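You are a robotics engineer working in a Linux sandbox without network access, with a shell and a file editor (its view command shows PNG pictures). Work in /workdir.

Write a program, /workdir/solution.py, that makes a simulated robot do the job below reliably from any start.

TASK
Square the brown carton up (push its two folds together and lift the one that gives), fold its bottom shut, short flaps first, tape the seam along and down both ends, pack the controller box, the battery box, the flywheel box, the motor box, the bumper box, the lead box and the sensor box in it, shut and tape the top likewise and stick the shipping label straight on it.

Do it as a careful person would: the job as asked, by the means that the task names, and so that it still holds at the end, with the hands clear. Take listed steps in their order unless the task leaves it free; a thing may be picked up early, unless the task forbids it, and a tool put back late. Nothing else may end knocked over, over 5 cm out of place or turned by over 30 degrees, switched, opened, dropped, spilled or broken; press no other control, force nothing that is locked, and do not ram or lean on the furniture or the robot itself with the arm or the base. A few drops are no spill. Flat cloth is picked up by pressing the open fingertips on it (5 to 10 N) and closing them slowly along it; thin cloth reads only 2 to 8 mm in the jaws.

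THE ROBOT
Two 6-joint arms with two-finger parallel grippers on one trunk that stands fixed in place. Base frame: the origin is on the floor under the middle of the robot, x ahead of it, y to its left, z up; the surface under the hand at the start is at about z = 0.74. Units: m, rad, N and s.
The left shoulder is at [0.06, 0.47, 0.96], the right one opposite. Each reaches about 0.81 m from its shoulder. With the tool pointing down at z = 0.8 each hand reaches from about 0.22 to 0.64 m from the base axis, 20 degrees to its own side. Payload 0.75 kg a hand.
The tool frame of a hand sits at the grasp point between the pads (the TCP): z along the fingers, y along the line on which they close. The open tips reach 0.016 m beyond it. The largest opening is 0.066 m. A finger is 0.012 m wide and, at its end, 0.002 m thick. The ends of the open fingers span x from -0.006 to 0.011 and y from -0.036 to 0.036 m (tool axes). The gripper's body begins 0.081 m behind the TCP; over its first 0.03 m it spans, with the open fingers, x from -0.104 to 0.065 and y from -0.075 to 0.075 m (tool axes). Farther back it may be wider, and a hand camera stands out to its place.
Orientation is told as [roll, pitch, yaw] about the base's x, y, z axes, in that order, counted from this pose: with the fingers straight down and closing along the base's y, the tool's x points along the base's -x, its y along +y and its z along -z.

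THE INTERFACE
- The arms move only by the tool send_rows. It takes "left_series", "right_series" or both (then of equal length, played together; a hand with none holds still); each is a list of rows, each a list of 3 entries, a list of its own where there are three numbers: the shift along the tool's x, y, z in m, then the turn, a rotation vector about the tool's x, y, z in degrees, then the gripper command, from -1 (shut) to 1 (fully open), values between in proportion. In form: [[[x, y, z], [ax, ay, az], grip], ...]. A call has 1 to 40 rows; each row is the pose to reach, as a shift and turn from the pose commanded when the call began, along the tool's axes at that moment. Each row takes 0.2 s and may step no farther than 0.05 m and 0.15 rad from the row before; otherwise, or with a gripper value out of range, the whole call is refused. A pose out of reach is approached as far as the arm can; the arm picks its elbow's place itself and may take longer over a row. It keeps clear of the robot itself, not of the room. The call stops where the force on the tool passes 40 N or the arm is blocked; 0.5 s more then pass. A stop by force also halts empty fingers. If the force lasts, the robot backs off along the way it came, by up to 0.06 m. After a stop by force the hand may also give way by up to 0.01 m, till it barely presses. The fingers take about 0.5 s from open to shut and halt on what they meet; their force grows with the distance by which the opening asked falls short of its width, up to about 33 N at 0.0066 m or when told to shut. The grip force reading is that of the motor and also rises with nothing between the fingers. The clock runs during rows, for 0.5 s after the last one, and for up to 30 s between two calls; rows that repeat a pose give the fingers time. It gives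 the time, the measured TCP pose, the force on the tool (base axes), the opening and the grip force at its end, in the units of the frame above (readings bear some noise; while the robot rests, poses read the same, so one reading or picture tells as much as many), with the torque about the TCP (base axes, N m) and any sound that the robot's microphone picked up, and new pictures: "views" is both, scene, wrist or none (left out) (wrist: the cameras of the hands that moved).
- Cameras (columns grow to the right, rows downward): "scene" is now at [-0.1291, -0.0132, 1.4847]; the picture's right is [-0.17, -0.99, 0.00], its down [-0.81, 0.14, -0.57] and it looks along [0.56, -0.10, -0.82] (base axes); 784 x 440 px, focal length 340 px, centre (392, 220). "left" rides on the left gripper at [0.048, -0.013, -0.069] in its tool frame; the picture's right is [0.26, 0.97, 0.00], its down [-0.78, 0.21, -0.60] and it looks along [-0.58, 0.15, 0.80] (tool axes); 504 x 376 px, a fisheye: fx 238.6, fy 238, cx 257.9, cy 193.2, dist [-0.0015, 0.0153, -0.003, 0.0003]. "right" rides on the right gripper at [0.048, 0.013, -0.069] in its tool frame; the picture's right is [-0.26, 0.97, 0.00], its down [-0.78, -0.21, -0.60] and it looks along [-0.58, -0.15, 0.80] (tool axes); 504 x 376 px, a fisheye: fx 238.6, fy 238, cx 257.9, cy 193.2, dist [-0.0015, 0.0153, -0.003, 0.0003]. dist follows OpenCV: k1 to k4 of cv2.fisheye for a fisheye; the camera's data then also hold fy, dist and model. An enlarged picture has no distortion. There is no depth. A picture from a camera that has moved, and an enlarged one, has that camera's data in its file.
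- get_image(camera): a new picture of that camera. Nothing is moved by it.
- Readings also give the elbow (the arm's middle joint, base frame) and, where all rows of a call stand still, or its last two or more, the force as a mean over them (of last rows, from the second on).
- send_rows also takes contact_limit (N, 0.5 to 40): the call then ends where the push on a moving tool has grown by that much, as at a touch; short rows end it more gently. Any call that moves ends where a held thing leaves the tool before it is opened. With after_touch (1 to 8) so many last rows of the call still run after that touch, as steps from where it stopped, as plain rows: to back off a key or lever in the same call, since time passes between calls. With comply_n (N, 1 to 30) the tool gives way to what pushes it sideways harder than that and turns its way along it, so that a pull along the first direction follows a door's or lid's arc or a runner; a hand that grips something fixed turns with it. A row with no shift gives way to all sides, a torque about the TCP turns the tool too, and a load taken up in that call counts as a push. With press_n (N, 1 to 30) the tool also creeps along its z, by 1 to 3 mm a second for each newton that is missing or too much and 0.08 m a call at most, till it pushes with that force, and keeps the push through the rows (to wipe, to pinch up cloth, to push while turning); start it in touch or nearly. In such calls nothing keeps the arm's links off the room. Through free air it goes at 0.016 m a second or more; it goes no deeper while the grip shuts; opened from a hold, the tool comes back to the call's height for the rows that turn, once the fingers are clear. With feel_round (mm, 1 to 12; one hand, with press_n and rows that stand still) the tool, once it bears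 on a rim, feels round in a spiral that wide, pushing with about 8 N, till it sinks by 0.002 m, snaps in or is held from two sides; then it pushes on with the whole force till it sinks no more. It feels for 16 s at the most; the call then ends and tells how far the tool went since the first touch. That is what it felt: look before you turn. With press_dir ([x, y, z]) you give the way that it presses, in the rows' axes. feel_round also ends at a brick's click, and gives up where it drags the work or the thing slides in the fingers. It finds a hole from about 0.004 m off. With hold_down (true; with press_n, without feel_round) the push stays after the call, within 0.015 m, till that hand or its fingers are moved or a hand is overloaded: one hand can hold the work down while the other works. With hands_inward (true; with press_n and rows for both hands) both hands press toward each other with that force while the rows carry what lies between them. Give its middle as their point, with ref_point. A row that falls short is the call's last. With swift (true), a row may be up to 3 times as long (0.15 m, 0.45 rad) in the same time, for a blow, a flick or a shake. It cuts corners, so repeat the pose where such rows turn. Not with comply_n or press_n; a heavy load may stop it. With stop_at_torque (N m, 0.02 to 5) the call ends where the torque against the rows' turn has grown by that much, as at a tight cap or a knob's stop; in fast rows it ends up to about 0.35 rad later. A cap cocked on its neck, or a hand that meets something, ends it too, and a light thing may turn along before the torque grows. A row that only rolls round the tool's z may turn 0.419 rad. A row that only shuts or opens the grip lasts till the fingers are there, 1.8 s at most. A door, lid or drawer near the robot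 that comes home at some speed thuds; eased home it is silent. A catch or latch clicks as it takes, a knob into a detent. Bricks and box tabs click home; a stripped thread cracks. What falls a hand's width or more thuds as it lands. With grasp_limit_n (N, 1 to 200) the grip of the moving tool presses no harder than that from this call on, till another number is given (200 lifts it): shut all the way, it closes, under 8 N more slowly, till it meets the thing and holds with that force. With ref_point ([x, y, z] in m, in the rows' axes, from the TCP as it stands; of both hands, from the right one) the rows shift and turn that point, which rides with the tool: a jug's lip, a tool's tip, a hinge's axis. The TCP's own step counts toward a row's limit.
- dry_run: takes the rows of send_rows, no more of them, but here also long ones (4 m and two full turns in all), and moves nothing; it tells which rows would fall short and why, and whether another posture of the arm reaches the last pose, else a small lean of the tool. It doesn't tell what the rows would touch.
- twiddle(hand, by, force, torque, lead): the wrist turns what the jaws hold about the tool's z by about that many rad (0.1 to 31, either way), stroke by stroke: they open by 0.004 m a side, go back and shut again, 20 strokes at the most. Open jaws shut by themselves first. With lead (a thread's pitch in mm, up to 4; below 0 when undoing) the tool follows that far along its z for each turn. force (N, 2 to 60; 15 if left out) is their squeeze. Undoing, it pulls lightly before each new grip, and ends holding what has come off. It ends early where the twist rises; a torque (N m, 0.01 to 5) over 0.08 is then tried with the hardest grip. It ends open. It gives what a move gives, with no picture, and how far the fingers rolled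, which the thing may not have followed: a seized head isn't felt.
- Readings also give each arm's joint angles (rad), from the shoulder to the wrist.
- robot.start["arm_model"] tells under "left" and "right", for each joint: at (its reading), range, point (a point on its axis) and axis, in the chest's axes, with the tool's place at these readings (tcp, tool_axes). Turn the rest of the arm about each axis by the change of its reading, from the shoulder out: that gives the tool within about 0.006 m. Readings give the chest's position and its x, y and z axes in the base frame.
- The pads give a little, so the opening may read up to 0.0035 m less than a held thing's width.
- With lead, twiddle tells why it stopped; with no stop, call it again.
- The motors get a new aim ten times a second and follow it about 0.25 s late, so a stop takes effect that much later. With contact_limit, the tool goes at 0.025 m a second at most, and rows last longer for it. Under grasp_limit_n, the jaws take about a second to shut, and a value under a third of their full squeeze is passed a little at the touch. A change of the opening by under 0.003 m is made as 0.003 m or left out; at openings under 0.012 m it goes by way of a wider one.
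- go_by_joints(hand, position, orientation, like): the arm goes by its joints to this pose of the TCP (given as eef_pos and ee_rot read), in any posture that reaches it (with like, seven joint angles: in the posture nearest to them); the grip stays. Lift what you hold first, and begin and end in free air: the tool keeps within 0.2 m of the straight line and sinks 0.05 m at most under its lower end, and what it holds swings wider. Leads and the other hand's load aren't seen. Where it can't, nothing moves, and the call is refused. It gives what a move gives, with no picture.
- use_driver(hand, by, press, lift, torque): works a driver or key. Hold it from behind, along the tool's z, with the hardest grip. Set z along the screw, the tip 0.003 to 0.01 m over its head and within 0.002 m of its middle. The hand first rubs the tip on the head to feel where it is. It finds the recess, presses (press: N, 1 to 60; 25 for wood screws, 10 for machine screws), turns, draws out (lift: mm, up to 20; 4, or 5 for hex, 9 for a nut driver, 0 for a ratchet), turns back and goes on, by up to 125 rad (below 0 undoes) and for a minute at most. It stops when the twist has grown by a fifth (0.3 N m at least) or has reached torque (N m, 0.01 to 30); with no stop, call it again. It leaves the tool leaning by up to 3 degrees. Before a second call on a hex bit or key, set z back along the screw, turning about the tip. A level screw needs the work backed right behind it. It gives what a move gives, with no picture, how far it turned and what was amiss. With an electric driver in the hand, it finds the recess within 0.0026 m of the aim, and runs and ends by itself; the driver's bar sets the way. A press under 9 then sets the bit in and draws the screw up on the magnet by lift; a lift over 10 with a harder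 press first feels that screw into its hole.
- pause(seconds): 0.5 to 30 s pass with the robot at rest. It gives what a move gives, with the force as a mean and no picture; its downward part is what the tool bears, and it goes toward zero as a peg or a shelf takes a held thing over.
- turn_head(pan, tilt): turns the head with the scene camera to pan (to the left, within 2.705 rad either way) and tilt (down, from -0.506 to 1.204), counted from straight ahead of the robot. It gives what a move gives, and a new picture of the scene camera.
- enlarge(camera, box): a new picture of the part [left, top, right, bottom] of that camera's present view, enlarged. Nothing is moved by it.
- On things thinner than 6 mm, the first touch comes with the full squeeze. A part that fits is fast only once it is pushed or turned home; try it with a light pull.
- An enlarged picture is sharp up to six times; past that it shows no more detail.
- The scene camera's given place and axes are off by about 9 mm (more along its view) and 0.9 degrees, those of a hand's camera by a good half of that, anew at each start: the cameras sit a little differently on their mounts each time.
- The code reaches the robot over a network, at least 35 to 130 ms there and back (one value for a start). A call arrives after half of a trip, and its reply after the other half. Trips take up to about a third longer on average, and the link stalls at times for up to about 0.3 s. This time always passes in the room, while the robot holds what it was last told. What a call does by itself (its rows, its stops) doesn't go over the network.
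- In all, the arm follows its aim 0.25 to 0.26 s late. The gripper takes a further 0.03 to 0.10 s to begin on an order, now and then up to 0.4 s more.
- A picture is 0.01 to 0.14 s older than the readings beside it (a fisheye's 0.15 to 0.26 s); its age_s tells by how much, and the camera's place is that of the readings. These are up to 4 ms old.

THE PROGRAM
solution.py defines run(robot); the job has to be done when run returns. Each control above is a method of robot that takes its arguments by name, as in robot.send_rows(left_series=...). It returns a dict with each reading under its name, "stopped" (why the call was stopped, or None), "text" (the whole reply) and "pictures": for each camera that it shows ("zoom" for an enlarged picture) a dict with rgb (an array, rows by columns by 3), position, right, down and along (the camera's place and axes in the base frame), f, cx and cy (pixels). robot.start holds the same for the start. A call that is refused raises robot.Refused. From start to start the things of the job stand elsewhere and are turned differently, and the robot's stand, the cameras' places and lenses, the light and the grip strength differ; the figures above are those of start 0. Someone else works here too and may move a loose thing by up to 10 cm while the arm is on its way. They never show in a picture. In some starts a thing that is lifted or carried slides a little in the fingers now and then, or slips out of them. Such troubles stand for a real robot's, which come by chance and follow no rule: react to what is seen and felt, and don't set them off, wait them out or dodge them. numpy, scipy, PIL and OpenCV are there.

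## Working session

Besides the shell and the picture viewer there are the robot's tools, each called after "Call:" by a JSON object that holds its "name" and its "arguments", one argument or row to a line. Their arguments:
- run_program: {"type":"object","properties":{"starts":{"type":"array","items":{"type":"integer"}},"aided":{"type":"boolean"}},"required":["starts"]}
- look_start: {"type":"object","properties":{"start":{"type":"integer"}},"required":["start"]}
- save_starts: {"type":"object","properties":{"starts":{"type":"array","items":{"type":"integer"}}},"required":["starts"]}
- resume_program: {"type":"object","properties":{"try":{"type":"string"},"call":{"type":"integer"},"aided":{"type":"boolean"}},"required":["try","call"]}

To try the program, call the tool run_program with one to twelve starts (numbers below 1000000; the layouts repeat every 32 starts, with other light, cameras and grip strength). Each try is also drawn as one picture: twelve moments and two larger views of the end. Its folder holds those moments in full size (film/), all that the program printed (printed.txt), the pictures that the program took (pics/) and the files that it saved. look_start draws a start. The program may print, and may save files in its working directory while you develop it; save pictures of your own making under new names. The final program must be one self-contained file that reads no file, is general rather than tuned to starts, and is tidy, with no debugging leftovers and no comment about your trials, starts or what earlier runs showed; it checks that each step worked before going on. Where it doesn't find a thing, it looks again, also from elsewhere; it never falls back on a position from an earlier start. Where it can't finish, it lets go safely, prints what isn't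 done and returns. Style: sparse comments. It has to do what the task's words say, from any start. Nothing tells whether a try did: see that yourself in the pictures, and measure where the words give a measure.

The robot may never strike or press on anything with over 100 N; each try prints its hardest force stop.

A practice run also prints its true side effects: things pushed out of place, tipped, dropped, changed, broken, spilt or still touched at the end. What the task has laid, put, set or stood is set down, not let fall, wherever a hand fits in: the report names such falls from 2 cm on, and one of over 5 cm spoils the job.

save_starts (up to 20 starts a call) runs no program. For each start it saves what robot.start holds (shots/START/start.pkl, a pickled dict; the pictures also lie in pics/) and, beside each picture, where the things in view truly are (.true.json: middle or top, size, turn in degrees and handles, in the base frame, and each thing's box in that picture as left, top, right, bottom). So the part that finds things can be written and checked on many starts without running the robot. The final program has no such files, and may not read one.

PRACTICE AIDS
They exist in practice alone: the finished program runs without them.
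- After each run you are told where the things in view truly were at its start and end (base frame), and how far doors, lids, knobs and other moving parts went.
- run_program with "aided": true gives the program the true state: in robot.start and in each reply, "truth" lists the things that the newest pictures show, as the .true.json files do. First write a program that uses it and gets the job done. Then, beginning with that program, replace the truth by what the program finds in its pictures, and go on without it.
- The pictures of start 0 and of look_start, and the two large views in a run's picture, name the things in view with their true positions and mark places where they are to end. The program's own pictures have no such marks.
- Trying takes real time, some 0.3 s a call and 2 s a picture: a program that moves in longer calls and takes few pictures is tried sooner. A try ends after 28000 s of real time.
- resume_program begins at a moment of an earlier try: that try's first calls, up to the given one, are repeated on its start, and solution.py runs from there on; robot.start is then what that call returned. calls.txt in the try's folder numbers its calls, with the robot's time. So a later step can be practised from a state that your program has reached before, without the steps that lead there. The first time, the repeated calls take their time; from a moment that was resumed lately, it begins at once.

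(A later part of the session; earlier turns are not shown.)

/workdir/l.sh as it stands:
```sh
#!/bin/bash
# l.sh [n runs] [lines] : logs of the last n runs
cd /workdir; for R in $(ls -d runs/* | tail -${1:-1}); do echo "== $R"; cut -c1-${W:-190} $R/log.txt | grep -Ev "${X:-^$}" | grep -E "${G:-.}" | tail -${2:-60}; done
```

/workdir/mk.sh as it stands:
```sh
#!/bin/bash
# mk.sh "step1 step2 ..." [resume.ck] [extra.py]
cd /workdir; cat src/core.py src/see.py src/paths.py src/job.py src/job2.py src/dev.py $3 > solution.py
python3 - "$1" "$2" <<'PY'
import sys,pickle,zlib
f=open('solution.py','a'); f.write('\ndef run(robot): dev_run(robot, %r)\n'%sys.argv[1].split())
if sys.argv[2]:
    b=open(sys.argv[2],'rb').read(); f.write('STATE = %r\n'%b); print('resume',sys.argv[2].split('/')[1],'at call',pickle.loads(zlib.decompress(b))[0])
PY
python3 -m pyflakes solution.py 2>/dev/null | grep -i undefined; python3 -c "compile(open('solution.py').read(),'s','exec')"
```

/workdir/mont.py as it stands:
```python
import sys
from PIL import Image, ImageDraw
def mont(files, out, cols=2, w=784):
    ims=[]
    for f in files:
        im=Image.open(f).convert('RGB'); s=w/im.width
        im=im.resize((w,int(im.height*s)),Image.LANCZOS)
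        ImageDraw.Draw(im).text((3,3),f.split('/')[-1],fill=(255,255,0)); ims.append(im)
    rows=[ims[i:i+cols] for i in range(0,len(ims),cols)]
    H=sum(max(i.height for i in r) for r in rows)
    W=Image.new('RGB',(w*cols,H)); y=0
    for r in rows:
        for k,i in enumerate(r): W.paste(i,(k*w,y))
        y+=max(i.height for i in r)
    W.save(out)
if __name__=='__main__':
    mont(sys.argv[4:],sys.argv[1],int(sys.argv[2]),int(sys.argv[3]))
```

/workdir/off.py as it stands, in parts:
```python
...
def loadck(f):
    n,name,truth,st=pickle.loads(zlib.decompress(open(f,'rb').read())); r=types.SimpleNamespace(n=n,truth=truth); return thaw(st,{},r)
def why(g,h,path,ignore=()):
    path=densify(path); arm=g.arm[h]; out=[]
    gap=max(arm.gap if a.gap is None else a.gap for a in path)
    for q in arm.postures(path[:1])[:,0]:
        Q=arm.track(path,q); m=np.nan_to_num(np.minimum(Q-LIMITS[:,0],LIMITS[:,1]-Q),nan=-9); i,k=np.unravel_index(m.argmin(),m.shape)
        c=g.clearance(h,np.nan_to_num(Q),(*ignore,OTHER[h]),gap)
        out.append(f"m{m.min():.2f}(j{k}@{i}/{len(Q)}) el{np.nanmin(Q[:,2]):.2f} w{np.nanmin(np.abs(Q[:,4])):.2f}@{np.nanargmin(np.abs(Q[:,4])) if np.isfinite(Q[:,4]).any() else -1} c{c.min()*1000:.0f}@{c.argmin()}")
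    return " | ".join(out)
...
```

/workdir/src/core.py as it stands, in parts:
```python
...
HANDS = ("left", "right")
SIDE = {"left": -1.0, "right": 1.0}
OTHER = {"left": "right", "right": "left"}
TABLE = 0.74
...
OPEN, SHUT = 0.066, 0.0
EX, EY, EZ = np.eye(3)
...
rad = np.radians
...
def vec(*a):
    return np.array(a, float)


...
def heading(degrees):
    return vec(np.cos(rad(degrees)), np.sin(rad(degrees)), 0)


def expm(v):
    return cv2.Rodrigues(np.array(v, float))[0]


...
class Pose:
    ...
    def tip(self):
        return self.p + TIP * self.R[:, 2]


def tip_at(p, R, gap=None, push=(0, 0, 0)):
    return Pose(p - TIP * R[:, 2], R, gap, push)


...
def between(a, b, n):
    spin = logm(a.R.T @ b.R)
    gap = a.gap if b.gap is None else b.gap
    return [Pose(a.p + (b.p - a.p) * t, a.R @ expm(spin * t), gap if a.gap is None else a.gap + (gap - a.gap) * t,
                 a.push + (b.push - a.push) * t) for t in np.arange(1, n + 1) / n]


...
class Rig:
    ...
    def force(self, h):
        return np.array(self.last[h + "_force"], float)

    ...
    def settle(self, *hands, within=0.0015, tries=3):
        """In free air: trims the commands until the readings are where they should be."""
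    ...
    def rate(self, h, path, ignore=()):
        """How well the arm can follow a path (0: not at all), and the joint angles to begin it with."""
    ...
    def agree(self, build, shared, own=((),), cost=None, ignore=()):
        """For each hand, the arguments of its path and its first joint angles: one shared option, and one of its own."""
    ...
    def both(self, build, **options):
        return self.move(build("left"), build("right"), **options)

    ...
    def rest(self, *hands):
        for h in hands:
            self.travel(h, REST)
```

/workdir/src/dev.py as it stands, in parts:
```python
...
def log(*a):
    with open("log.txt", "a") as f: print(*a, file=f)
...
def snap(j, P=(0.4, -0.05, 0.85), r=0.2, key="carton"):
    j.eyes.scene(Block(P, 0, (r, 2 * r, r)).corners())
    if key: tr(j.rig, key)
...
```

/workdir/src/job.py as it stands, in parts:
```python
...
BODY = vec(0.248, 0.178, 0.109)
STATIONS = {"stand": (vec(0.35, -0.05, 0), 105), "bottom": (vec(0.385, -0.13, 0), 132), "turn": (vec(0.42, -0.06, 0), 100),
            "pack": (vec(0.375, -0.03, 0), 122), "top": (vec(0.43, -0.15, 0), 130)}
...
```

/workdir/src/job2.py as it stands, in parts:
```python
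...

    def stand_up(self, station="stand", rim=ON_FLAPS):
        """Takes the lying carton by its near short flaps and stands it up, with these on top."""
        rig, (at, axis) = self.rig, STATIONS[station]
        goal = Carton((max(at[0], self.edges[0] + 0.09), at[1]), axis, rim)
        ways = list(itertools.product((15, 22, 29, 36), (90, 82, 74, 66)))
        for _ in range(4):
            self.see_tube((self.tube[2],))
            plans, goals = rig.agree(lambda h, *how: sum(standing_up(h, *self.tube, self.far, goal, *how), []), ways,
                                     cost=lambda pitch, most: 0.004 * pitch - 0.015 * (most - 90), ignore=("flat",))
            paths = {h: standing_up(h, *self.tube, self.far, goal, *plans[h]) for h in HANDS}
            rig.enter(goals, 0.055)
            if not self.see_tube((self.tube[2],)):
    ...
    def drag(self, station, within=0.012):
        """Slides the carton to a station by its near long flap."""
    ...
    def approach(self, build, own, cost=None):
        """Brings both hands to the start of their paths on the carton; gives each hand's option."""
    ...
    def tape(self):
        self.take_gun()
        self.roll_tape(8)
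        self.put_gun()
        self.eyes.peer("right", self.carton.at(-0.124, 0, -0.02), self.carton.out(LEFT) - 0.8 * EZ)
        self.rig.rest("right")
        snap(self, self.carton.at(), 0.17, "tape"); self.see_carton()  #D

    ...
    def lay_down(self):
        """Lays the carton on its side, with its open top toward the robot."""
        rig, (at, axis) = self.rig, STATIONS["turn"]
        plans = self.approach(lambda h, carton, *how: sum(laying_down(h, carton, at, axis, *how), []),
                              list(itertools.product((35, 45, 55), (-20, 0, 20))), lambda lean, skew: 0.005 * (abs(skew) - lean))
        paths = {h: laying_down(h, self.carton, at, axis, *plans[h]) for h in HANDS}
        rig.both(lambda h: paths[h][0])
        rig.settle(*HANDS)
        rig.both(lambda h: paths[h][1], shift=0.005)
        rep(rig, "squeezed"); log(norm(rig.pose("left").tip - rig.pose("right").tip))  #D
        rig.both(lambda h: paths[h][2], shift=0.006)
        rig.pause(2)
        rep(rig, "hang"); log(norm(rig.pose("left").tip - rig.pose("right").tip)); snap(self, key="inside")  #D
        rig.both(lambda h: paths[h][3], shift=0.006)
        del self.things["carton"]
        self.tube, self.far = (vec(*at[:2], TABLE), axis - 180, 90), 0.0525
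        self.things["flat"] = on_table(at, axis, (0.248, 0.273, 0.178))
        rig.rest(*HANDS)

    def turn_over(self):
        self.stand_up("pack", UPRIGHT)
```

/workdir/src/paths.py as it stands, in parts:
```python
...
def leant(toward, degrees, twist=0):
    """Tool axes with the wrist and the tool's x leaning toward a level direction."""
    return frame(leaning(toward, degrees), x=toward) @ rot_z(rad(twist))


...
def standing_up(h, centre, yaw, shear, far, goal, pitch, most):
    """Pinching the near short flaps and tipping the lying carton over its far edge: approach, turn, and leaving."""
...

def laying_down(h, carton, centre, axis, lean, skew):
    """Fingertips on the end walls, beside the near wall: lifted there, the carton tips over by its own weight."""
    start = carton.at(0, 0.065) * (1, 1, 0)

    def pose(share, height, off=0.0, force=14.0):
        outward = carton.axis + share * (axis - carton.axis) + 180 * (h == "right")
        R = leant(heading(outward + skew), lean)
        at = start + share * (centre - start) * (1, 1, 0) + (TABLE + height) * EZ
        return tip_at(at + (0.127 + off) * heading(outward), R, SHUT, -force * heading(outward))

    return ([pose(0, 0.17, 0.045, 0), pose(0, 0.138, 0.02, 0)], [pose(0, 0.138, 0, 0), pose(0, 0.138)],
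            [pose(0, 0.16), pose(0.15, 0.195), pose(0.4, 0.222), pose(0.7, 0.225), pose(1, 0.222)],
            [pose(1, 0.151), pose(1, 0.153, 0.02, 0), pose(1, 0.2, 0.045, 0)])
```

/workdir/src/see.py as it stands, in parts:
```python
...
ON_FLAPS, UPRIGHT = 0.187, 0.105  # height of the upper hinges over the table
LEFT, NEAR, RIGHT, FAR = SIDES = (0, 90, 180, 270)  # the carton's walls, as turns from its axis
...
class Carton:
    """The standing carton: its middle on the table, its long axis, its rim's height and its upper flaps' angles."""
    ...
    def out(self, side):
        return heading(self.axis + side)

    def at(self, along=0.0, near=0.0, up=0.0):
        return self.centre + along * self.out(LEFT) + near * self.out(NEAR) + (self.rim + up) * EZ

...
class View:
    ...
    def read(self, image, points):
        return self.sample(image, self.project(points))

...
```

Call:
{"name": "resume_program", "arguments": {
  "try": "065_start0",
  "call": 309,
  "aided": true
}}

```text
start 0: the program ran to its end; ended at 774 s after 26 calls; force stops 0; side effects: sp carton right is still touched; sp carton left is still touched; picture: runs/069_start0/film.png
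truly, at the start (base frame, m): controller box middle [0.504, 0.351, 0.752], turned -90.0 degrees; brown carton inside top [0.357, -0.026, 0.828], turned -94.0 degrees; battery box middle [0.346, 0.275, 0.756], turned 169.0 degrees; flywheel box middle [0.573, -0.086, 0.75], turned 89.0 degrees; motor box middle [0.469, 0.225, 0.759], turned -131.0 degrees; bumper box middle [0.613, 0.326, 0.754], turned -10.0 degrees; lead box middle [0.589, -0.2, 0.753], turned 131.0 degrees; sensor box middle [0.63, 0.07, 0.751], turned 156.0 degrees; shipping label middle [0.682, -0.331, 0.815], turned -88.0 degrees; brown carton front bottom flap middle [0.308, -0.022, 0.742], turned to 0.0 degrees (shut 90.0, open 0.0); brown carton back bottom flap middle [0.295, -0.191, 0.752], turned to 0.0 degrees (shut 90.0, open 0.0); brown carton left bottom flap middle [0.315, 0.013, 0.749], turned to 0.0 degrees (shut 90.0, open 0.0); brown carton back wall middle [0.388, -0.199, 0.752], turned to 178.0 degrees (shut 90.0, open 0.0); brown carton left wall middle [0.404, 0.006, 0.749], turned to 2.0 degrees (shut 90.0, open 0.0); brown carton left top flap middle [0.494, -0.001, 0.749], turned to 0.0 degrees (shut 90.0, open 0.0); brown carton front top flap middle [0.495, -0.037, 0.742], turned to 0.0 degrees (shut 90.0, open 0.0)
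truly, at the end (base frame, m): brown carton middle [0.315, -0.196, 0.876], turned -43.0 degrees; controller box middle [0.504, 0.351, 0.752], turned -90.0 degrees; brown carton inside top [0.374, -0.133, 0.921], turned -43.0 degrees; battery box middle [0.346, 0.275, 0.756], turned 169.0 degrees; flywheel box middle [0.415, 0.418, 0.75], turned -90.0 degrees; motor box middle [0.324, 0.418, 0.759], turned 91.0 degrees; bumper box middle [0.613, 0.326, 0.754], turned -10.0 degrees; lead box middle [0.383, 0.343, 0.753], turned 180.0 degrees; sensor box middle [0.63, 0.07, 0.751], turned 156.0 degrees; shipping label middle [0.682, -0.331, 0.815], turned -88.0 degrees; brown carton left wall middle [0.286, -0.052, 0.876], turned to 88.0 degrees (shut 90.0, open 0.0); brown carton right wall middle [0.465, -0.217, 0.876], turned to 88.0 degrees (shut 90.0, open 0.0); brown carton left bottom flap middle [0.317, -0.082, 0.923], turned to 90.6 degrees (shut 90.0, open 0.0); brown carton right bottom flap middle [0.435, -0.187, 0.92], turned to 93.7 degrees (shut 90.0, open 0.0); brown carton front bottom flap middle [0.344, -0.165, 0.927], turned to 90.1 degrees (shut 90.0, open 0.0); brown carton left top flap middle [0.286, -0.052, 0.787], turned to 0.0 degrees (shut 90.0, open 0.0)
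truly, parts that move: brown carton front bottom flap turns from 90 (shut) to 0 (open) degrees: 0 at the start, 0 to 90.2 on the way, 90.1 at the end; brown carton back bottom flap turns from 90 (shut) to 0 (open) degrees: 0 at the start, 0 to 90.4 on the way, 90.4 at the end; brown carton left bottom flap turns from 90 (shut) to 0 (open) degrees: 0 at the start, 0 to 91.1 on the way, 90.6 at the end; brown carton back wall turns from 90 (shut) to 0 (open) degrees: 178 at the start, 92 to 178 on the way, 92 at the end; brown carton left wall turns from 90 (shut) to 0 (open) degrees: 2 at the start, 2 to 88 on the way, 88 at the end; brown carton left top flap turns from 90 (shut) to 0 (open) degrees: 0 at the start, 0 to 0 on the way, 0 at the end; brown carton front top flap turns from 90 (shut) to 0 (open) degrees: 0 at the start, 0 to 1.9 on the way, 1.9 at the end; brown carton right wall turns from 90 (shut) to 0 (open) degrees: 88 at the start, 88 to 88 on the way, 88 at the end
```

```bash
cd /workdir && ./l.sh 1 10; python3 mont.py pics/m.png 3 420 $(ls runs/069_start0/pics/*zoom.png | tail -8 | sed -n '1p;4p;8p')
```

```text
== runs/069_start0
0 [(np.float64(0.1414), array([-8.,  9., -0.])), (np.float64(0.1348), array([12., -9., -1.]))] 0.2477 [0.315, -0.195, 0.876] 90 -43.0
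5 [(np.float64(0.1432), array([-6.,  5., -2.])), (np.float64(0.1409), array([ 8., -6., -2.]))] 0.248 [0.315, -0.195, 0.876] 90 -43.0
10 [(np.float64(0.1479), array([-6.,  6., -3.])), (np.float64(0.147), array([ 8., -6., -2.]))] 0.248 [0.315, -0.196, 0.876] 90 -43.0
15 [(np.float64(0.1539), array([-6.,  6., -2.])), (np.float64(0.152), array([ 6., -6., -2.]))] 0.2478 [0.315, -0.196, 0.876] 90 -43.0
20 [(np.float64(0.1575), array([-5.,  5., -1.])), (np.float64(0.1573), array([ 7., -6., -2.]))] 0.248 [0.315, -0.196, 0.876] 90 -43.0
25 [(np.float64(0.164), array([-6.,  6., -2.])), (np.float64(0.1619), array([ 6., -6., -2.]))] 0.2479 [0.315, -0.196, 0.876] 90 -43.0
30 [(np.float64(0.1675), array([-6.,  7., -2.])), (np.float64(0.166), array([ 6., -6., -3.]))] 0.2483 [0.315, -0.196, 0.876] 90 -43.0
35 [(np.float64(0.1713), array([-7.,  7., -2.])), (np.float64(0.1713), array([ 7., -6., -2.]))] 0.2481 [0.315, -0.196, 0.876] 90 -43.0
CK probe #335 t=774
DONE
```

View /workdir/pics/m.png

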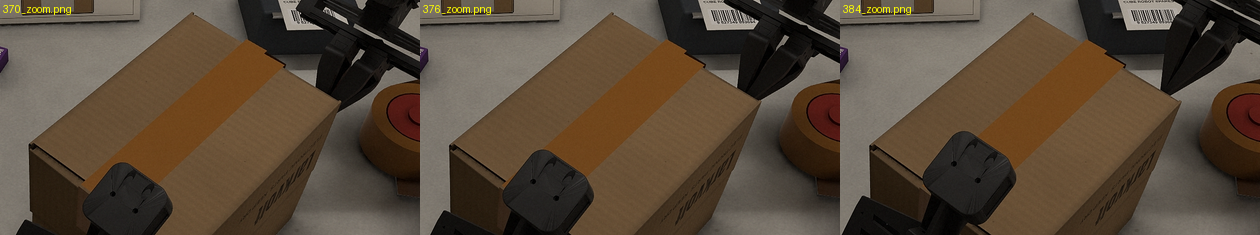

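```bash
cd /workdir && cat > /tmp/x.py <<'E'
def probe(self):
    rig = self.rig
    for name,lean,twist,gap,F,hgt in (("pad",50,90,OPEN,14,.158),("side30",50,0,SHUT,28,.14),("end",80,0,SHUT,14,.16),("back",60,90,SHUT,14,.14)):
        def pose(h,c,sg,up,off,f):
            o=c.out(LEFT if h=="left" else RIGHT); R=leant(o,lean,sg*twist); at=c.at(0,.06,hgt+up-c.rim)+(.124+off)*o
            y=R[:,1]*np.sign(R[:,1]@o)
            return tip_at(at-y*gap/2*(twist>0),R,gap,-f*o)
        try: plans=self.approach(lambda h,c,sg:[pose(h,c,sg,.04,.04,0),pose(h,c,sg,0,.02,0),pose(h,c,sg,0,0,0)],[(1,),(-1,)])
        except Failed as e: log(name,e); continue
        c=self.carton; P=lambda *a: (lambda h: pose(h,c,*plans[h],*a))
        rig.both(P(.04,.04,0)); rig.both(P(0,.02,0)); rig.settle(*HANDS); rig.both(P(0,.003,0),shift=.005); rig.both(P(0,.003,F)); 
        for k in (0,.02):
            rig.both(P(k,.003,F),shift=.005)
            snap(self,self.carton.at(),.15,key=None); t=rig.robot.truth.get("brown carton",{})
            log(name,k,[ (float(round(rig.pose(h).tip[2]-TABLE,4)),rig.force(h).round()) for h in HANDS], t.get("centre"),t.get("tilt"),t.get("yaw"))
        rig.both(P(0,.003,F),shift=.005); rig.both(P(0,.02,0),shift=.005); rig.both(P(.05,.04,0)); rig.rest(*HANDS)
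E
./mk.sh "tape probe" runs/065_start0/tape.ck /tmp/x.py
```

```text
resume 065_start0 at call 309
```

Call:
{"name": "resume_program", "arguments": {
  "try": "065_start0",
  "call": 309,
  "aided": true
}}

```text
start 0: the program ran to its end; ended at 863 s after 65 calls; force stops 0; side effects: none; picture: runs/070_start0/film.png
truly, at the start (base frame, m): controller box middle [0.504, 0.351, 0.752], turned -90.0 degrees; brown carton inside top [0.357, -0.026, 0.828], turned -94.0 degrees; battery box middle [0.346, 0.275, 0.756], turned 169.0 degrees; flywheel box middle [0.573, -0.086, 0.75], turned 89.0 degrees; motor box middle [0.469, 0.225, 0.759], turned -131.0 degrees; bumper box middle [0.613, 0.326, 0.754], turned -10.0 degrees; lead box middle [0.589, -0.2, 0.753], turned 131.0 degrees; sensor box middle [0.63, 0.07, 0.751], turned 156.0 degrees; shipping label middle [0.682, -0.331, 0.815], turned -88.0 degrees; brown carton front bottom flap middle [0.308, -0.022, 0.742], turned to 0.0 degrees (shut 90.0, open 0.0); brown carton back bottom flap middle [0.295, -0.191, 0.752], turned to 0.0 degrees (shut 90.0, open 0.0); brown carton left bottom flap middle [0.315, 0.013, 0.749], turned to 0.0 degrees (shut 90.0, open 0.0); brown carton back wall middle [0.388, -0.199, 0.752], turned to 178.0 degrees (shut 90.0, open 0.0); brown carton left wall middle [0.404, 0.006, 0.749], turned to 2.0 degrees (shut 90.0, open 0.0); brown carton left top flap middle [0.494, -0.001, 0.749], turned to 0.0 degrees (shut 90.0, open 0.0); brown carton front top flap middle [0.495, -0.037, 0.742], turned to 0.0 degrees (shut 90.0, open 0.0)
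truly, at the end (base frame, m): brown carton middle [0.319, -0.192, 0.876], turned -39.0 degrees; controller box middle [0.504, 0.351, 0.752], turned -90.0 degrees; brown carton inside top [0.373, -0.125, 0.921], turned -39.0 degrees; battery box middle [0.346, 0.275, 0.756], turned 169.0 degrees; flywheel box middle [0.415, 0.418, 0.75], turned -90.0 degrees; motor box middle [0.324, 0.418, 0.759], turned 91.0 degrees; bumper box middle [0.613, 0.326, 0.754], turned -10.0 degrees; lead box middle [0.383, 0.343, 0.753], turned 180.0 degrees; sensor box middle [0.63, 0.07, 0.751], turned 156.0 degrees; shipping label middle [0.682, -0.331, 0.815], turned -88.0 degrees; red tape gun middle [0.464, -0.43, 0.769], turned -11.0 degrees; brown carton right bottom flap middle [0.438, -0.175, 0.921], turned to 93.6 degrees (shut 90.0, open 0.0); brown carton front bottom flap middle [0.346, -0.159, 0.927], turned to 90.1 degrees (shut 90.0, open 0.0); brown carton right wall middle [0.47, -0.203, 0.876], turned to 88.0 degrees (shut 90.0, open 0.0)
truly, parts that move: brown carton front bottom flap turns from 90 (shut) to 0 (open) degrees: 0 at the start, 0 to 90.2 on the way, 90.1 at the end; brown carton back bottom flap turns from 90 (shut) to 0 (open) degrees: 0 at the start, 0 to 90.4 on the way, 90.3 at the end; brown carton left bottom flap turns from 90 (shut) to 0 (open) degrees: 0 at the start, 0 to 91.1 on the way, 90.4 at the end; brown carton back wall turns from 90 (shut) to 0 (open) degrees: 178 at the start, 92 to 178 on the way, 92 at the end; brown carton left wall turns from 90 (shut) to 0 (open) degrees: 2 at the start, 2 to 88 on the way, 88 at the end; brown carton left top flap turns from 90 (shut) to 0 (open) degrees: 0 at the start, 0 to 0 on the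 way, 0 at the end; brown carton front top flap turns from 90 (shut) to 0 (open) degrees: 0 at the start, 0 to 1.3 on the way, 1.3 at the end; brown carton right wall turns from 90 (shut) to 0 (open) degrees: 88 at the start, 88 to 88 on the way, 88 at the end
```

```bash
cd /workdir && X="carton \[" ./l.sh 1 24
```

```text
== runs/070_start0
agree 1.88 {'left': (1,), 'right': (1,)}
pad 0 [(0.1881, array([-7.,  8., -1.])), (0.1807, array([ 9., -5., -0.]))] [0.315, -0.19, 0.877] 90 -44.0
pad 0.02 [(0.2041, array([-4.,  3., -2.])), (0.1987, array([ 4., -4., -3.]))] [0.314, -0.191, 0.897] 97 -44.0
agree 1.87 {'left': (1,), 'right': (1,)}
side30 0 [(0.1432, array([-18.,  15.,  -2.])), (0.1371, array([ 17., -16.,   0.]))] [0.318, -0.19, 0.876] 90 -42.0
side30 0.02 [(0.1633, array([-14.,  12.,  -3.])), (0.1572, array([ 13., -13.,  -3.]))] [0.317, -0.191, 0.876] 90 -41.0
end the two hands find no posture for their work
agree 1.82 {'left': (1,), 'right': (1,)}
back 0 [(0.1453, array([-9.,  8., -1.])), (0.1395, array([10., -8.,  0.]))] [0.319, -0.192, 0.876] 90 -39.0
back 0.02 [(0.1613, array([-6.,  3., -2.])), (0.1611, array([ 7., -4., -2.]))] [0.32, -0.192, 0.876] 90 -39.0
CK probe #374 t=863
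DONE
```

```bash
cd /workdir && python3 - <<'E'
s=open('src/paths.py').read()
i=s.index('def laying_down')
s=s[:i]+'''def laying_down(h, carton, centre, axis, lean, twist, first):
    """A pad on either end wall, beside the near wall: lifted there, the carton tips over by its own weight."""
    start = carton.at(0, 0.064) * (1, 1, 0)

    def pose(share, height, roll, off=0.0, force=16.0):
        along = heading(carton.axis + share * (axis - carton.axis))
        outward = -SIDE[h] * along
        R = expm(along * rad(first + roll)) @ leant(outward, lean, twist)
        pad = start + share * (centre - start) * (1, 1, 0) + (TABLE + height) * EZ + (0.124 + off) * outward
        return tip_at(pad - np.sign(R[:, 1] @ outward) * OPEN / 2 * R[:, 1], R, OPEN, -force * outward)

    return ([pose(0, 0.18, 0, 0.055, 0), pose(0, 0.15, 0, 0.02, 0)], [pose(0, 0.15, 0, 0, 0), pose(0, 0.15, 0)],
            [pose(0, 0.17, 0), pose(0.15, 0.2, 0), pose(0.4, 0.228, 0), pose(0.7, 0.23, 20), pose(1, 0.228, 40)],
            [pose(1, 0.151, 40), pose(1, 0.153, 40, 0.02, 0), pose(1, 0.19, 40, 0.055, 0)])
'''
open('src/paths.py','w').write(s)
s=open('src/job2.py').read()
s=s.replace("list(itertools.product((35, 45, 55), (-20, 0, 20))), lambda lean, skew: 0.005 * (abs(skew) - lean))",
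"list(itertools.product((56, 63), (-90, 90), (-20, -5))), lambda lean, twist, first: -0.01 * lean)")
s=s.replace("self.tube, self.far = (vec(*at[:2], TABLE), axis - 180, 90), 0.0525","self.tube, self.far = (vec(*at[:2], TABLE) + 0.012 * heading(axis + 90), axis - 180, 90), 0.0525")
open('src/job2.py','w').write(s)
E
python3 - <<'E'
exec(open('/workdir/off.py').read())
print(expm(heading(100)*rad(40))@EZ)
E
./mk.sh "tape lay_down turn_over" runs/065_start0/tape.ck
```

```text
[0.633 0.112 0.766]
resume 065_start0 at call 309
```

Call:
{"name": "resume_program", "arguments": {
  "try": "065_start0",
  "call": 309,
  "aided": true
}}

```text
start 0: the program ran to its end; ended at 743 s after 1 calls; force stops 0; side effects: none; picture: runs/071_start0/film.png
truly, at the start (base frame, m): controller box middle [0.504, 0.351, 0.752], turned -90.0 degrees; brown carton inside top [0.357, -0.026, 0.828], turned -94.0 degrees; battery box middle [0.346, 0.275, 0.756], turned 169.0 degrees; flywheel box middle [0.573, -0.086, 0.75], turned 89.0 degrees; motor box middle [0.469, 0.225, 0.759], turned -131.0 degrees; bumper box middle [0.613, 0.326, 0.754], turned -10.0 degrees; lead box middle [0.589, -0.2, 0.753], turned 131.0 degrees; sensor box middle [0.63, 0.07, 0.751], turned 156.0 degrees; shipping label middle [0.682, -0.331, 0.815], turned -88.0 degrees; brown carton front bottom flap middle [0.308, -0.022, 0.742], turned to 0.0 degrees (shut 90.0, open 0.0); brown carton back bottom flap middle [0.295, -0.191, 0.752], turned to 0.0 degrees (shut 90.0, open 0.0); brown carton left bottom flap middle [0.315, 0.013, 0.749], turned to 0.0 degrees (shut 90.0, open 0.0); brown carton back wall middle [0.388, -0.199, 0.752], turned to 178.0 degrees (shut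 90.0, open 0.0); brown carton left wall middle [0.404, 0.006, 0.749], turned to 2.0 degrees (shut 90.0, open 0.0); brown carton left top flap middle [0.494, -0.001, 0.749], turned to 0.0 degrees (shut 90.0, open 0.0); brown carton front top flap middle [0.495, -0.037, 0.742], turned to 0.0 degrees (shut 90.0, open 0.0)
truly, at the end (base frame, m): brown carton middle [0.314, -0.192, 0.876], turned -45.0 degrees; controller box middle [0.504, 0.351, 0.752], turned -90.0 degrees; brown carton inside top [0.375, -0.131, 0.921], turned -45.0 degrees; battery box middle [0.346, 0.275, 0.756], turned 169.0 degrees; flywheel box middle [0.415, 0.418, 0.75], turned -90.0 degrees; motor box middle [0.324, 0.418, 0.759], turned 91.0 degrees; bumper box middle [0.613, 0.326, 0.754], turned -10.0 degrees; lead box middle [0.383, 0.343, 0.753], turned 180.0 degrees; sensor box middle [0.63, 0.07, 0.751], turned 156.0 degrees; shipping label middle [0.682, -0.331, 0.815], turned -88.0 degrees; red tape gun middle [0.464, -0.43, 0.769], turned -11.0 degrees; brown carton right wall middle [0.463, -0.219, 0.876], turned to 88.0 degrees (shut 90.0, open 0.0); brown carton right bottom flap middle [0.434, -0.188, 0.92], turned to 93.8 degrees (shut 90.0, open 0.0); brown carton front bottom flap middle [0.344, -0.161, 0.927], turned to 90.2 degrees (shut 90.0, open 0.0)
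truly, parts that move: brown carton front bottom flap turns from 90 (shut) to 0 (open) degrees: 0 at the start, 0 to 90.2 on the way, 90.2 at the end; brown carton back bottom flap turns from 90 (shut) to 0 (open) degrees: 0 at the start, 0 to 0 on the way, 0 at the end; brown carton left bottom flap turns from 90 (shut) to 0 (open) degrees: 0 at the start, 0 to 0 on the way, 0 at the end; brown carton back wall turns from 90 (shut) to 0 (open) degrees: 178 at the start, 178 to 178 on the way, 178 at the end; brown carton left wall turns from 90 (shut) to 0 (open) degrees: 2 at the start, 2 to 2 on the way, 2 at the end; brown carton left top flap turns from 90 (shut) to 0 (open) degrees: 0 at the start, 0 to 0 on the way, 0 at the end; brown carton front top flap turns from 90 (shut) to 0 (open) degrees: 0 at the start, 0 to 0 on the way, 0 at the end; brown carton right wall turns from 90 (shut) to 0 (open) degrees: 88 at the start, 88 to 88 on the way, 88 at the end
```

```bash
cd /workdir && ./l.sh 1 40; python3 mont.py pics/m.png 3 420 $(ls runs/071_start0/pics/*zoom.png | tail -5)
```

```text
== runs/071_start0
   carton [ 0.383 -0.132] 136 (90, 90, 90, 90) share 0.77 err [ 8. -1.] 1 tilt None bb90 bw92 fb90 ft2 lb91 lw88 rb94 rw88
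FAIL   File "solution.py", line 1657, in lay_down
    plans = self.approach(lambda h, carton, *how: sum(laying_down(h, carton, at, axis, *how), []),
                          list(itertools.product((56, 63), (-90, 90), (-20, -5))), lambda lean, twist, first: -0.01 * lean)
  File "solution.py", line 1505, in approach
    plans, goals = self.rig.agree(lambda h, *how: build(h, self.carton, *how), [()], own, cost, ("carton",))
                   ~~~~~~~~~~~~~~^^^^^^^^^^^^^^^^^^^^^^^^^^^^^^^^^^^^^^^^^^^^^^^^^^^^^^^^^^^^^^^^^^^^^^^^^^^
  File "solution.py", line 510, in agree
    raise Failed("the two hands find no posture for their work")
<run_path>.Failed: the two hands find no posture for their work
```

View /workdir/pics/m.png

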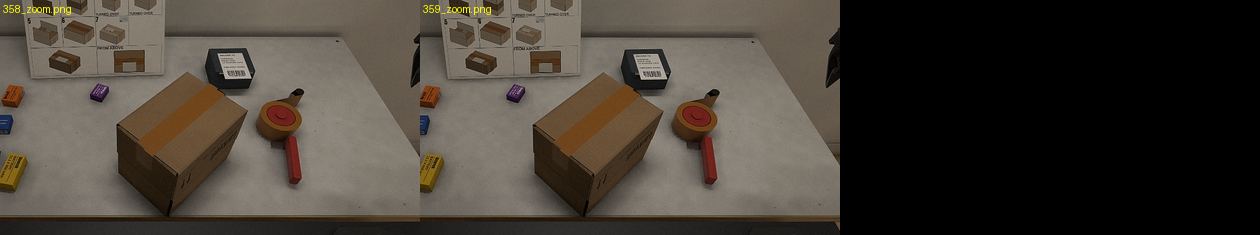

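```bash
cd /workdir && cat > /tmp/a.py <<'E'
exec(open('/workdir/off.py').read())
j=loadck('runs/065_start0/tape.ck'); g=j.rig
c=Carton((.383,-.132),136,ON_FLAPS); at,axis=STATIONS['turn']
for h in HANDS:
 for lean in (50,60):
  for tw in (-90,90):
    for f in (-40,-20,0):
      P=sum(laying_down(h,c,at,axis,lean,tw,f),[]); r=g.rate(h,P,('carton',OTHER[h]))[0]
      print(h,lean,tw,f,round(r,2),why(g,h,P,('carton',)) if f==-20 else '')
E
python3 /tmp/a.py
```

```text
left 50 -90 -40 1.74 
left 50 -90 -20 1.79 m0.24(j5@0/23) el1.32 w0.34@12 c60@2 | m-1.29(j3@20/23) el1.32 w0.31@12 c60@2
left 50 -90 0 1.57 
left 50 90 -40 0.0 
left 50 90 -20 1.72 m0.13(j5@20/23) el1.32 w0.34@12 c62@2 | m-1.29(j3@20/23) el1.32 w0.31@12 c62@2
left 50 90 0 1.86 
left 60 -90 -40 0.0 
left 60 -90 -20 0.0 m-0.59(j5@12/23) el1.50 w0.04@12 c54@2 | m0.62(j1@3/23) el1.50 w0.08@12 c54@2
left 60 -90 0 1.59 
left 60 90 -40 0.0 
left 60 90 -20 0.0 m0.62(j1@3/23) el1.50 w0.04@12 c56@2 | m-0.59(j5@12/23) el1.50 w0.08@12 c56@2
left 60 90 0 1.59 
right 50 -90 -40 1.84 
right 50 -90 -20 1.77 m-0.30(j5@15/22) el1.33 w1.41@18 c112@2 | m0.18(j4@0/22) el1.33 w1.39@18 c112@2
right 50 -90 0 0.0 
right 50 90 -40 1.88 
right 50 90 -20 1.88 m0.52(j4@0/22) el1.33 w1.41@18 c106@21 | m-0.30(j5@15/22) el1.33 w1.39@18 c106@21
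right 50 90 0 1.88 
right 60 -90 -40 1.79 
right 60 -90 -20 0.0 m-0.18(j5@15/22) el1.37 w1.41@18 c98@2 | m0.01(j4@0/22) el1.37 w1.39@18 c98@2
right 60 -90 0 0.0 
right 60 90 -40 1.88 
right 60 90 -20 1.88 m0.36(j4@0/22) el1.37 w1.41@18 c98@2 | m-0.18(j5@15/22) el1.37 w1.39@18 c98@2
right 60 90 0 1.81 
```

```bash
cd /workdir && python3 - <<'E'
s=open('src/paths.py').read()
s=s.replace("carton.at(0, 0.064)","carton.at(0, 0.069)").replace("pose(0, 0.15, 0","pose(0, 0.153, 0").replace("pose(0, 0.18, 0, 0.055, 0)","pose(0, 0.185, 0, 0.06, 0)")
s=s.replace("pose(0.4, 0.228, 0), pose(0.7, 0.23, 20), pose(1, 0.228, 40)","pose(0.4, 0.232, 0), pose(0.7, 0.235, 20), pose(1, 0.232, 40)")
s=s.replace("[pose(1, 0.151, 40), pose(1, 0.153, 40, 0.02, 0), pose(1, 0.19, 40, 0.055, 0)]","[pose(1, 0.156, 40), pose(1, 0.158, 40, 0.02, 0), pose(1, 0.19, 40, 0.06, 0)]")
open('src/paths.py','w').write(s)
s=open('src/job2.py').read()
s=s.replace("(56, 63), (-90, 90), (-20, -5))), lambda lean, twist, first: -0.01 * lean)","(50, 56), (-90, 90), (-30, -15, 0))), lambda lean, twist, first: -0.01 * lean)")
s=s.replace("0.012 * heading(axis + 90)","0.015 * heading(axis + 90)")
open('src/job2.py','w').write(s)
E
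cat > /tmp/a.py <<'E'
exec(open('/workdir/off.py').read())
j=loadck('runs/065_start0/tape.ck'); g=j.rig
c=Carton((.383,-.132),136,ON_FLAPS); at,axis=STATIONS['turn']
g.agree(lambda h,*how: sum(laying_down(h,c,at,axis,*how),[]),[()],list(itertools.product((50, 56), (-90, 90), (-30, -15, 0))),None,('carton',))
ways = list(itertools.product((15, 22, 29, 36), (90, 82, 74, 66)))
goal=Carton(*STATIONS['pack'],UPRIGHT)
for x,y,ax in ((.405,-.06,100),(.43,-.06,100),(.43,-.06,90),(.43,-.06,110)):
  try: g.agree(lambda h,*how: sum(standing_up(h,vec(x,y,TABLE),ax-180,90,.0525,goal,*how),[]),ways,cost=lambda pitch, most: 0.004 * pitch - 0.015 * (most - 90), ignore=("carton",))
  except Failed as e: print(e)
E
python3 /tmp/a.py; ./mk.sh "tape lay_down turn_over" runs/065_start0/tape.ck
```

```text
agree 1.87 {'left': (50, 90, 0), 'right': (50, 90, -15)}
agree 1.43 {'left': (15, 74), 'right': (15, 74)}
agree 1.48 {'left': (15, 74), 'right': (15, 74)}
agree 1.55 {'left': (15, 74), 'right': (15, 74)}
agree 1.4 {'left': (22, 74), 'right': (22, 74)}
resume 065_start0 at call 309
```

```bash
cd /workdir && cat > /tmp/a.py <<'E'
exec(open('/workdir/off.py').read())
j=loadck('runs/065_start0/tape.ck'); g=j.rig
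ways = list(itertools.product((15, 22, 29, 36), (90, 82, 74, 66)))
for gx,gy,ga in ((.35,-.05,105),(.35,-.04,90),(.375,-.04,100),(.33,-.04,95)):
  goal=Carton((gx,gy),ga,UPRIGHT); print(gx,gy,ga)
  for x,y,ax in ((.42,-.05,100),(.44,-.05,90)):
    try: g.agree(lambda h,*how: sum(standing_up(h,vec(x,y,TABLE),ax-180,90,.0525,goal,*how),[]),ways,cost=lambda pitch, most: 0.004 * pitch - 0.015 * (most - 90), ignore=("carton",))
    except Failed as e: print(e)
goal=Carton((.35,-.05),105,UPRIGHT)
for h in HANDS: print(why(g,h,sum(standing_up(h,vec(.42,-.05,TABLE),-85,90,.0525,goal,15,90),[]),('carton',)))
E
python3 /tmp/a.py
```

```text
0.35 -0.05 105
agree 1.73 {'left': (22, 90), 'right': (22, 90)}
agree 1.8 {'left': (15, 90), 'right': (15, 90)}
0.35 -0.04 90
agree 1.7 {'left': (15, 90), 'right': (15, 90)}
agree 1.8 {'left': (15, 90), 'right': (15, 90)}
0.375 -0.04 100
agree 1.72 {'left': (22, 90), 'right': (22, 90)}
agree 1.8 {'left': (15, 90), 'right': (15, 90)}
0.33 -0.04 95
agree 1.75 {'left': (29, 90), 'right': (29, 90)}
agree 1.8 {'left': (15, 90), 'right': (15, 90)}
m0.58(j1@22/26) el1.09 w1.24@9 c11@3 | m-0.38(j3@25/26) el1.09 w1.21@9 c11@3
m0.24(j5@3/26) el0.95 w0.74@9 c17@2 | m-0.20(j3@25/26) el0.95 w0.72@9 c17@2
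```

```bash
cd /workdir && python3 - <<'E'
s=open('src/job.py').read()
s=s.replace('"turn": (vec(0.42, -0.06, 0), 100)','"turn": (vec(0.45, -0.05, 0), 95)')
open('src/job.py','w').write(s)
s=open('src/job2.py').read()
s=s.replace('def stand_up(self, station="stand", rim=ON_FLAPS):','def stand_up(self, rim=ON_FLAPS):').replace('''STATIONS[station]
        goal = Carton((max''','''STATIONS["stand"]
        goal = Carton((max''').replace('self.stand_up("pack", UPRIGHT)','self.stand_up(UPRIGHT)\n        self.drag("pack")')
open('src/job2.py','w').write(s)
E
cat > /tmp/a.py <<'E'
exec(open('/workdir/off.py').read())
j=loadck('runs/065_start0/tape.ck'); g=j.rig
c=Carton((.383,-.132),136,ON_FLAPS); at,axis=STATIONS['turn']
g.agree(lambda h,*how: sum(laying_down(h,c,at,axis,*how),[]),[()],list(itertools.product((50, 56), (-90, 90), (-30, -15, 0))),None,('carton',))
E
python3 /tmp/a.py; ./mk.sh "tape lay_down turn_over" runs/065_start0/tape.ck
```

```text
agree 1.87 {'left': (50, 90, 0), 'right': (50, 90, -15)}
resume 065_start0 at call 309
```

Call:
{"name": "resume_program", "arguments": {
  "try": "065_start0",
  "call": 309,
  "aided": true
}}

```text
start 0: the program ran to its end; ended at 791 s after 15 calls; force stops 0; side effects: none; picture: runs/072_start0/film.png
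truly, at the start (base frame, m): controller box middle [0.504, 0.351, 0.752], turned -90.0 degrees; brown carton inside top [0.357, -0.026, 0.828], turned -94.0 degrees; battery box middle [0.346, 0.275, 0.756], turned 169.0 degrees; flywheel box middle [0.573, -0.086, 0.75], turned 89.0 degrees; motor box middle [0.469, 0.225, 0.759], turned -131.0 degrees; bumper box middle [0.613, 0.326, 0.754], turned -10.0 degrees; lead box middle [0.589, -0.2, 0.753], turned 131.0 degrees; sensor box middle [0.63, 0.07, 0.751], turned 156.0 degrees; shipping label middle [0.682, -0.331, 0.815], turned -88.0 degrees; brown carton front bottom flap middle [0.308, -0.022, 0.742], turned to 0.0 degrees (shut 90.0, open 0.0); brown carton back bottom flap middle [0.295, -0.191, 0.752], turned to 0.0 degrees (shut 90.0, open 0.0); brown carton left bottom flap middle [0.315, 0.013, 0.749], turned to 0.0 degrees (shut 90.0, open 0.0); brown carton back wall middle [0.388, -0.199, 0.752], turned to 178.0 degrees (shut 90.0, open 0.0); brown carton left wall middle [0.404, 0.006, 0.749], turned to 2.0 degrees (shut 90.0, open 0.0); brown carton left top flap middle [0.494, -0.001, 0.749], turned to 0.0 degrees (shut 90.0, open 0.0); brown carton front top flap middle [0.495, -0.037, 0.742], turned to 0.0 degrees (shut 90.0, open 0.0)
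truly, at the end (base frame, m): brown carton middle [0.435, -0.076, 0.915], turned -57.0 degrees; controller box middle [0.504, 0.351, 0.752], turned -90.0 degrees; battery box middle [0.346, 0.275, 0.756], turned 169.0 degrees; flywheel box middle [0.415, 0.418, 0.75], turned -90.0 degrees; motor box middle [0.324, 0.418, 0.759], turned 91.0 degrees; bumper box middle [0.613, 0.326, 0.754], turned -10.0 degrees; lead box middle [0.383, 0.343, 0.753], turned 180.0 degrees; sensor box middle [0.63, 0.07, 0.751], turned 156.0 degrees; shipping label middle [0.682, -0.331, 0.815], turned -88.0 degrees; red tape gun middle [0.464, -0.43, 0.769], turned -11.0 degrees; brown carton right top flap middle [0.427, -0.229, 0.829], turned to 0.1 degrees (shut 90.0, open 0.0)
truly, parts that move: brown carton front bottom flap turns from 90 (shut) to 0 (open) degrees: 0 at the start, 0 to 90.2 on the way, 90.1 at the end; brown carton back bottom flap turns from 90 (shut) to 0 (open) degrees: 0 at the start, 0 to 90.4 on the way, 90.3 at the end; brown carton left bottom flap turns from 90 (shut) to 0 (open) degrees: 0 at the start, 0 to 91.1 on the way, 90.1 at the end; brown carton back wall turns from 90 (shut) to 0 (open) degrees: 178 at the start, 178 to 178 on the way, 178 at the end; brown carton left wall turns from 90 (shut) to 0 (open) degrees: 2 at the start, 2 to 88 on the way, 88 at the end; brown carton left top flap turns from 90 (shut) to 0 (open) degrees: 0 at the start, 0 to 0 on the way, 0 at the end; brown carton front top flap turns from 90 (shut) to 0 (open) degrees: 0 at the start, 0 to 1.5 on the way, 1.5 at the end; brown carton right wall turns from 90 (shut) to 0 (open) degrees: 88 at the start, 88 to 88 on the way, 88 at the end
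```

```bash
cd /workdir && ./l.sh 1 40; python3 mont.py pics/m.png 3 420 $(ls runs/072_start0/pics/*zoom.png | tail -n +4 | head -6)
```

```text
== runs/072_start0
   carton [ 0.383 -0.132] 136 (90, 90, 90, 90) share 0.75 err [ 8. -1.] 1 tilt None bb90 bw92 fb90 ft2 lb91 lw88 rb94 rw88
agree 2.39 {'left': (50, 90, 0), 'right': (56, 90, -15)}
   carton [ 0.381 -0.13 ] 136 (90, 90, 90, 90) share 0.78 err [6. 1.] 1 tilt None bb90 bw92 fb90 ft2 lb91 lw88 rb94 rw88
squeezed #316 t=760 l tip[ 0.26  -0.109  0.923] e[ 1. -2.  5.] r[-0. -0. -0.] F[-11.  13.  -2.] w66.0
squeezed #316 t=760 r tip[ 0.401 -0.258  0.917] e[-2.  0. -2.] r[0. 0. 0.] F[ 15. -11.   1.] w66.0
0.20534664318501966
hang #319 t=774 l tip[0.448 0.04  0.994] e[-10. -13.   3.] r[-1. -0. -1.] F[-4.  2. -0.] w66.0
hang #319 t=774 r tip[ 0.463 -0.137  1.   ] e[-8. 17.  3.] r[ 1. -0.  1.] F[-2. -0.  0.] w66.0
0.17809489516266488
   T 
CK lay_down #323 t=791
   tube [ 0.442 -0.079] -57 shear 90 share 0.73 err [-96. -64.] 0 88.0 88.0
FAIL     ~~~~~~~~~~~~~^^^^^^^^^
  File "solution.py", line 1446, in stand_up
    plans, goals = rig.agree(lambda h, *how: sum(standing_up(h, *self.tube, self.far, goal, *how), []), ways,
                   ~~~~~~~~~^^^^^^^^^^^^^^^^^^^^^^^^^^^^^^^^^^^^^^^^^^^^^^^^^^^^^^^^^^^^^^^^^^^^^^^^^^^^^^^^^
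                             cost=lambda pitch, most: 0.004 * pitch - 0.015 * (most - 90), ignore=("flat",))
                             ^^^^^^^^^^^^^^^^^^^^^^^^^^^^^^^^^^^^^^^^^^^^^^^^^^^^^^^^^^^^^^^^^^^^^^^^^^^^^^^
  File "solution.py", line 510, in agree
    raise Failed("the two hands find no posture for their work")
<run_path>.Failed: the two hands find no posture for their work
```

View /workdir/pics/m.png

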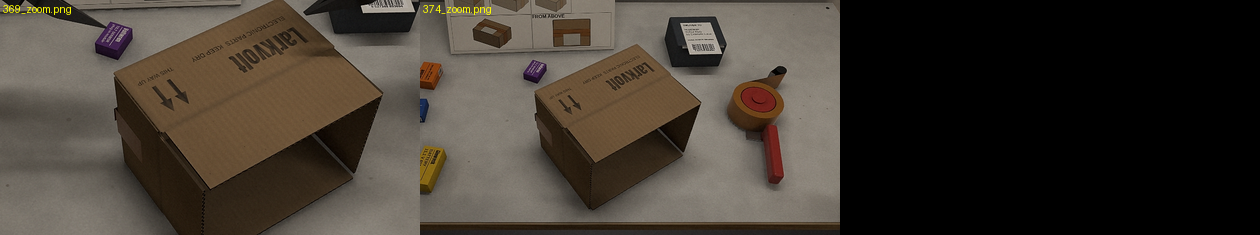

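```bash
cd /workdir && cat > /tmp/x.py <<'E'
def probe(self):
    rig, (at, axis) = self.rig, STATIONS["turn"]
    plans = self.approach(lambda h, carton, *how: sum(laying_down(h, carton, at, axis, *how), []), [(50,90,0),(50,90,-15)])
    paths = {h: laying_down(h, self.carton, at, axis, *plans[h]) for h in HANDS}
    rig.both(lambda h: paths[h][0]); rig.settle(*HANDS)
    rig.both(lambda h: paths[h][1], shift=0.005)
    way={h:[paths[h][1][-1]]+paths[h][2] for h in HANDS}
    way={h:way[h][:1]+sum((between(a,b,3) for a,b in zip(way[h],way[h][1:])),[]) for h in HANDS}
    for k in range(12):
        rig.both(lambda h: way[h][k], shift=0.006)
        snap(self,self.carton.at(),.2,key=None); t=rig.robot.truth.get("brown carton",{})
        o=heading(t["yaw"]+180); th=rad(t["tilt"]-90); nr=expm(o*th)@np.cross(EZ,o); up=expm(o*th)@EZ
        def pad(h): P=rig.pose(h); return P.tip+np.sign(P.R[:,1]@o*-SIDE[h])*.033*P.R[:,1]
        log(k,*[f"{h[0]} {(np.array([o,nr,up])@(pad(h)-t['centre'])*1000+(0,87,136)).round()} F{rig.force(h)@o:.0f}" for h in HANDS], t.get("tilt"),t.get("yaw"))
E
./mk.sh "tape probe" runs/065_start0/tape.ck /tmp/x.py
```

```text
resume 065_start0 at call 309
```

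Call:
{"name": "resume_program", "arguments": {
  "try": "065_start0",
  "call": 309,
  "aided": true
}}

```text
start 0: the program ran to its end; ended at 775 s after 32 calls; force stops 0; side effects: sp carton right is still touched; sp carton left is still touched; picture: runs/073_start0/film.png
truly, at the start (base frame, m): controller box middle [0.504, 0.351, 0.752], turned -90.0 degrees; brown carton inside top [0.357, -0.026, 0.828], turned -94.0 degrees; battery box middle [0.346, 0.275, 0.756], turned 169.0 degrees; flywheel box middle [0.573, -0.086, 0.75], turned 89.0 degrees; motor box middle [0.469, 0.225, 0.759], turned -131.0 degrees; bumper box middle [0.613, 0.326, 0.754], turned -10.0 degrees; lead box middle [0.589, -0.2, 0.753], turned 131.0 degrees; sensor box middle [0.63, 0.07, 0.751], turned 156.0 degrees; shipping label middle [0.682, -0.331, 0.815], turned -88.0 degrees; brown carton front bottom flap middle [0.308, -0.022, 0.742], turned to 0.0 degrees (shut 90.0, open 0.0); brown carton back bottom flap middle [0.295, -0.191, 0.752], turned to 0.0 degrees (shut 90.0, open 0.0); brown carton left bottom flap middle [0.315, 0.013, 0.749], turned to 0.0 degrees (shut 90.0, open 0.0); brown carton back wall middle [0.388, -0.199, 0.752], turned to 178.0 degrees (shut 90.0, open 0.0); brown carton left wall middle [0.404, 0.006, 0.749], turned to 2.0 degrees (shut 90.0, open 0.0); brown carton left top flap middle [0.494, -0.001, 0.749], turned to 0.0 degrees (shut 90.0, open 0.0); brown carton front top flap middle [0.495, -0.037, 0.742], turned to 0.0 degrees (shut 90.0, open 0.0)
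truly, at the end (base frame, m): brown carton middle [0.378, -0.115, 0.977], turned -68.0 degrees; controller box middle [0.504, 0.351, 0.752], turned -90.0 degrees; battery box middle [0.346, 0.275, 0.756], turned 169.0 degrees; flywheel box middle [0.415, 0.418, 0.75], turned -90.0 degrees; motor box middle [0.324, 0.418, 0.759], turned 91.0 degrees; bumper box middle [0.613, 0.326, 0.754], turned -10.0 degrees; lead box middle [0.383, 0.343, 0.753], turned 180.0 degrees; sensor box middle [0.63, 0.07, 0.751], turned 156.0 degrees; shipping label middle [0.682, -0.331, 0.815], turned -88.0 degrees; brown carton left wall middle [0.374, 0.013, 0.904], turned to 88.0 degrees (shut 90.0, open 0.0); brown carton right wall middle [0.465, -0.213, 0.901], turned to 88.0 degrees (shut 90.0, open 0.0); brown carton front bottom flap middle [0.439, -0.09, 0.966], turned to 90.1 degrees (shut 90.0, open 0.0); brown carton right top flap middle [0.393, -0.241, 0.855], turned to -0.0 degrees (shut 90.0, open 0.0); brown carton left top flap middle [0.302, -0.015, 0.859], turned to 0.0 degrees (shut 90.0, open 0.0); brown carton front top flap middle [0.303, -0.144, 0.929], turned to 1.4 degrees (shut 90.0, open 0.0); brown carton back wall middle [0.461, -0.085, 0.828], turned to 92.0 degrees (shut 90.0, open 0.0)
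truly, parts that move: brown carton front bottom flap turns from 90 (shut) to 0 (open) degrees: 0 at the start, 0 to 90.2 on the way, 90.1 at the end; brown carton back bottom flap turns from 90 (shut) to 0 (open) degrees: 0 at the start, 0 to 90.4 on the way, 90.4 at the end; brown carton left bottom flap turns from 90 (shut) to 0 (open) degrees: 0 at the start, 0 to 91.1 on the way, 90 at the end; brown carton back wall turns from 90 (shut) to 0 (open) degrees: 178 at the start, 92 to 178 on the way, 92 at the end; brown carton left wall turns from 90 (shut) to 0 (open) degrees: 2 at the start, 2 to 88 on the way, 88 at the end; brown carton left top flap turns from 90 (shut) to 0 (open) degrees: 0 at the start, 0 to 0 on the way, 0 at the end; brown carton front top flap turns from 90 (shut) to 0 (open) degrees: 0 at the start, 0 to 1.9 on the way, 1.4 at the end; brown carton right wall turns from 90 (shut) to 0 (open) degrees: 88 at the start, 88 to 88 on the way, 88 at the end
```

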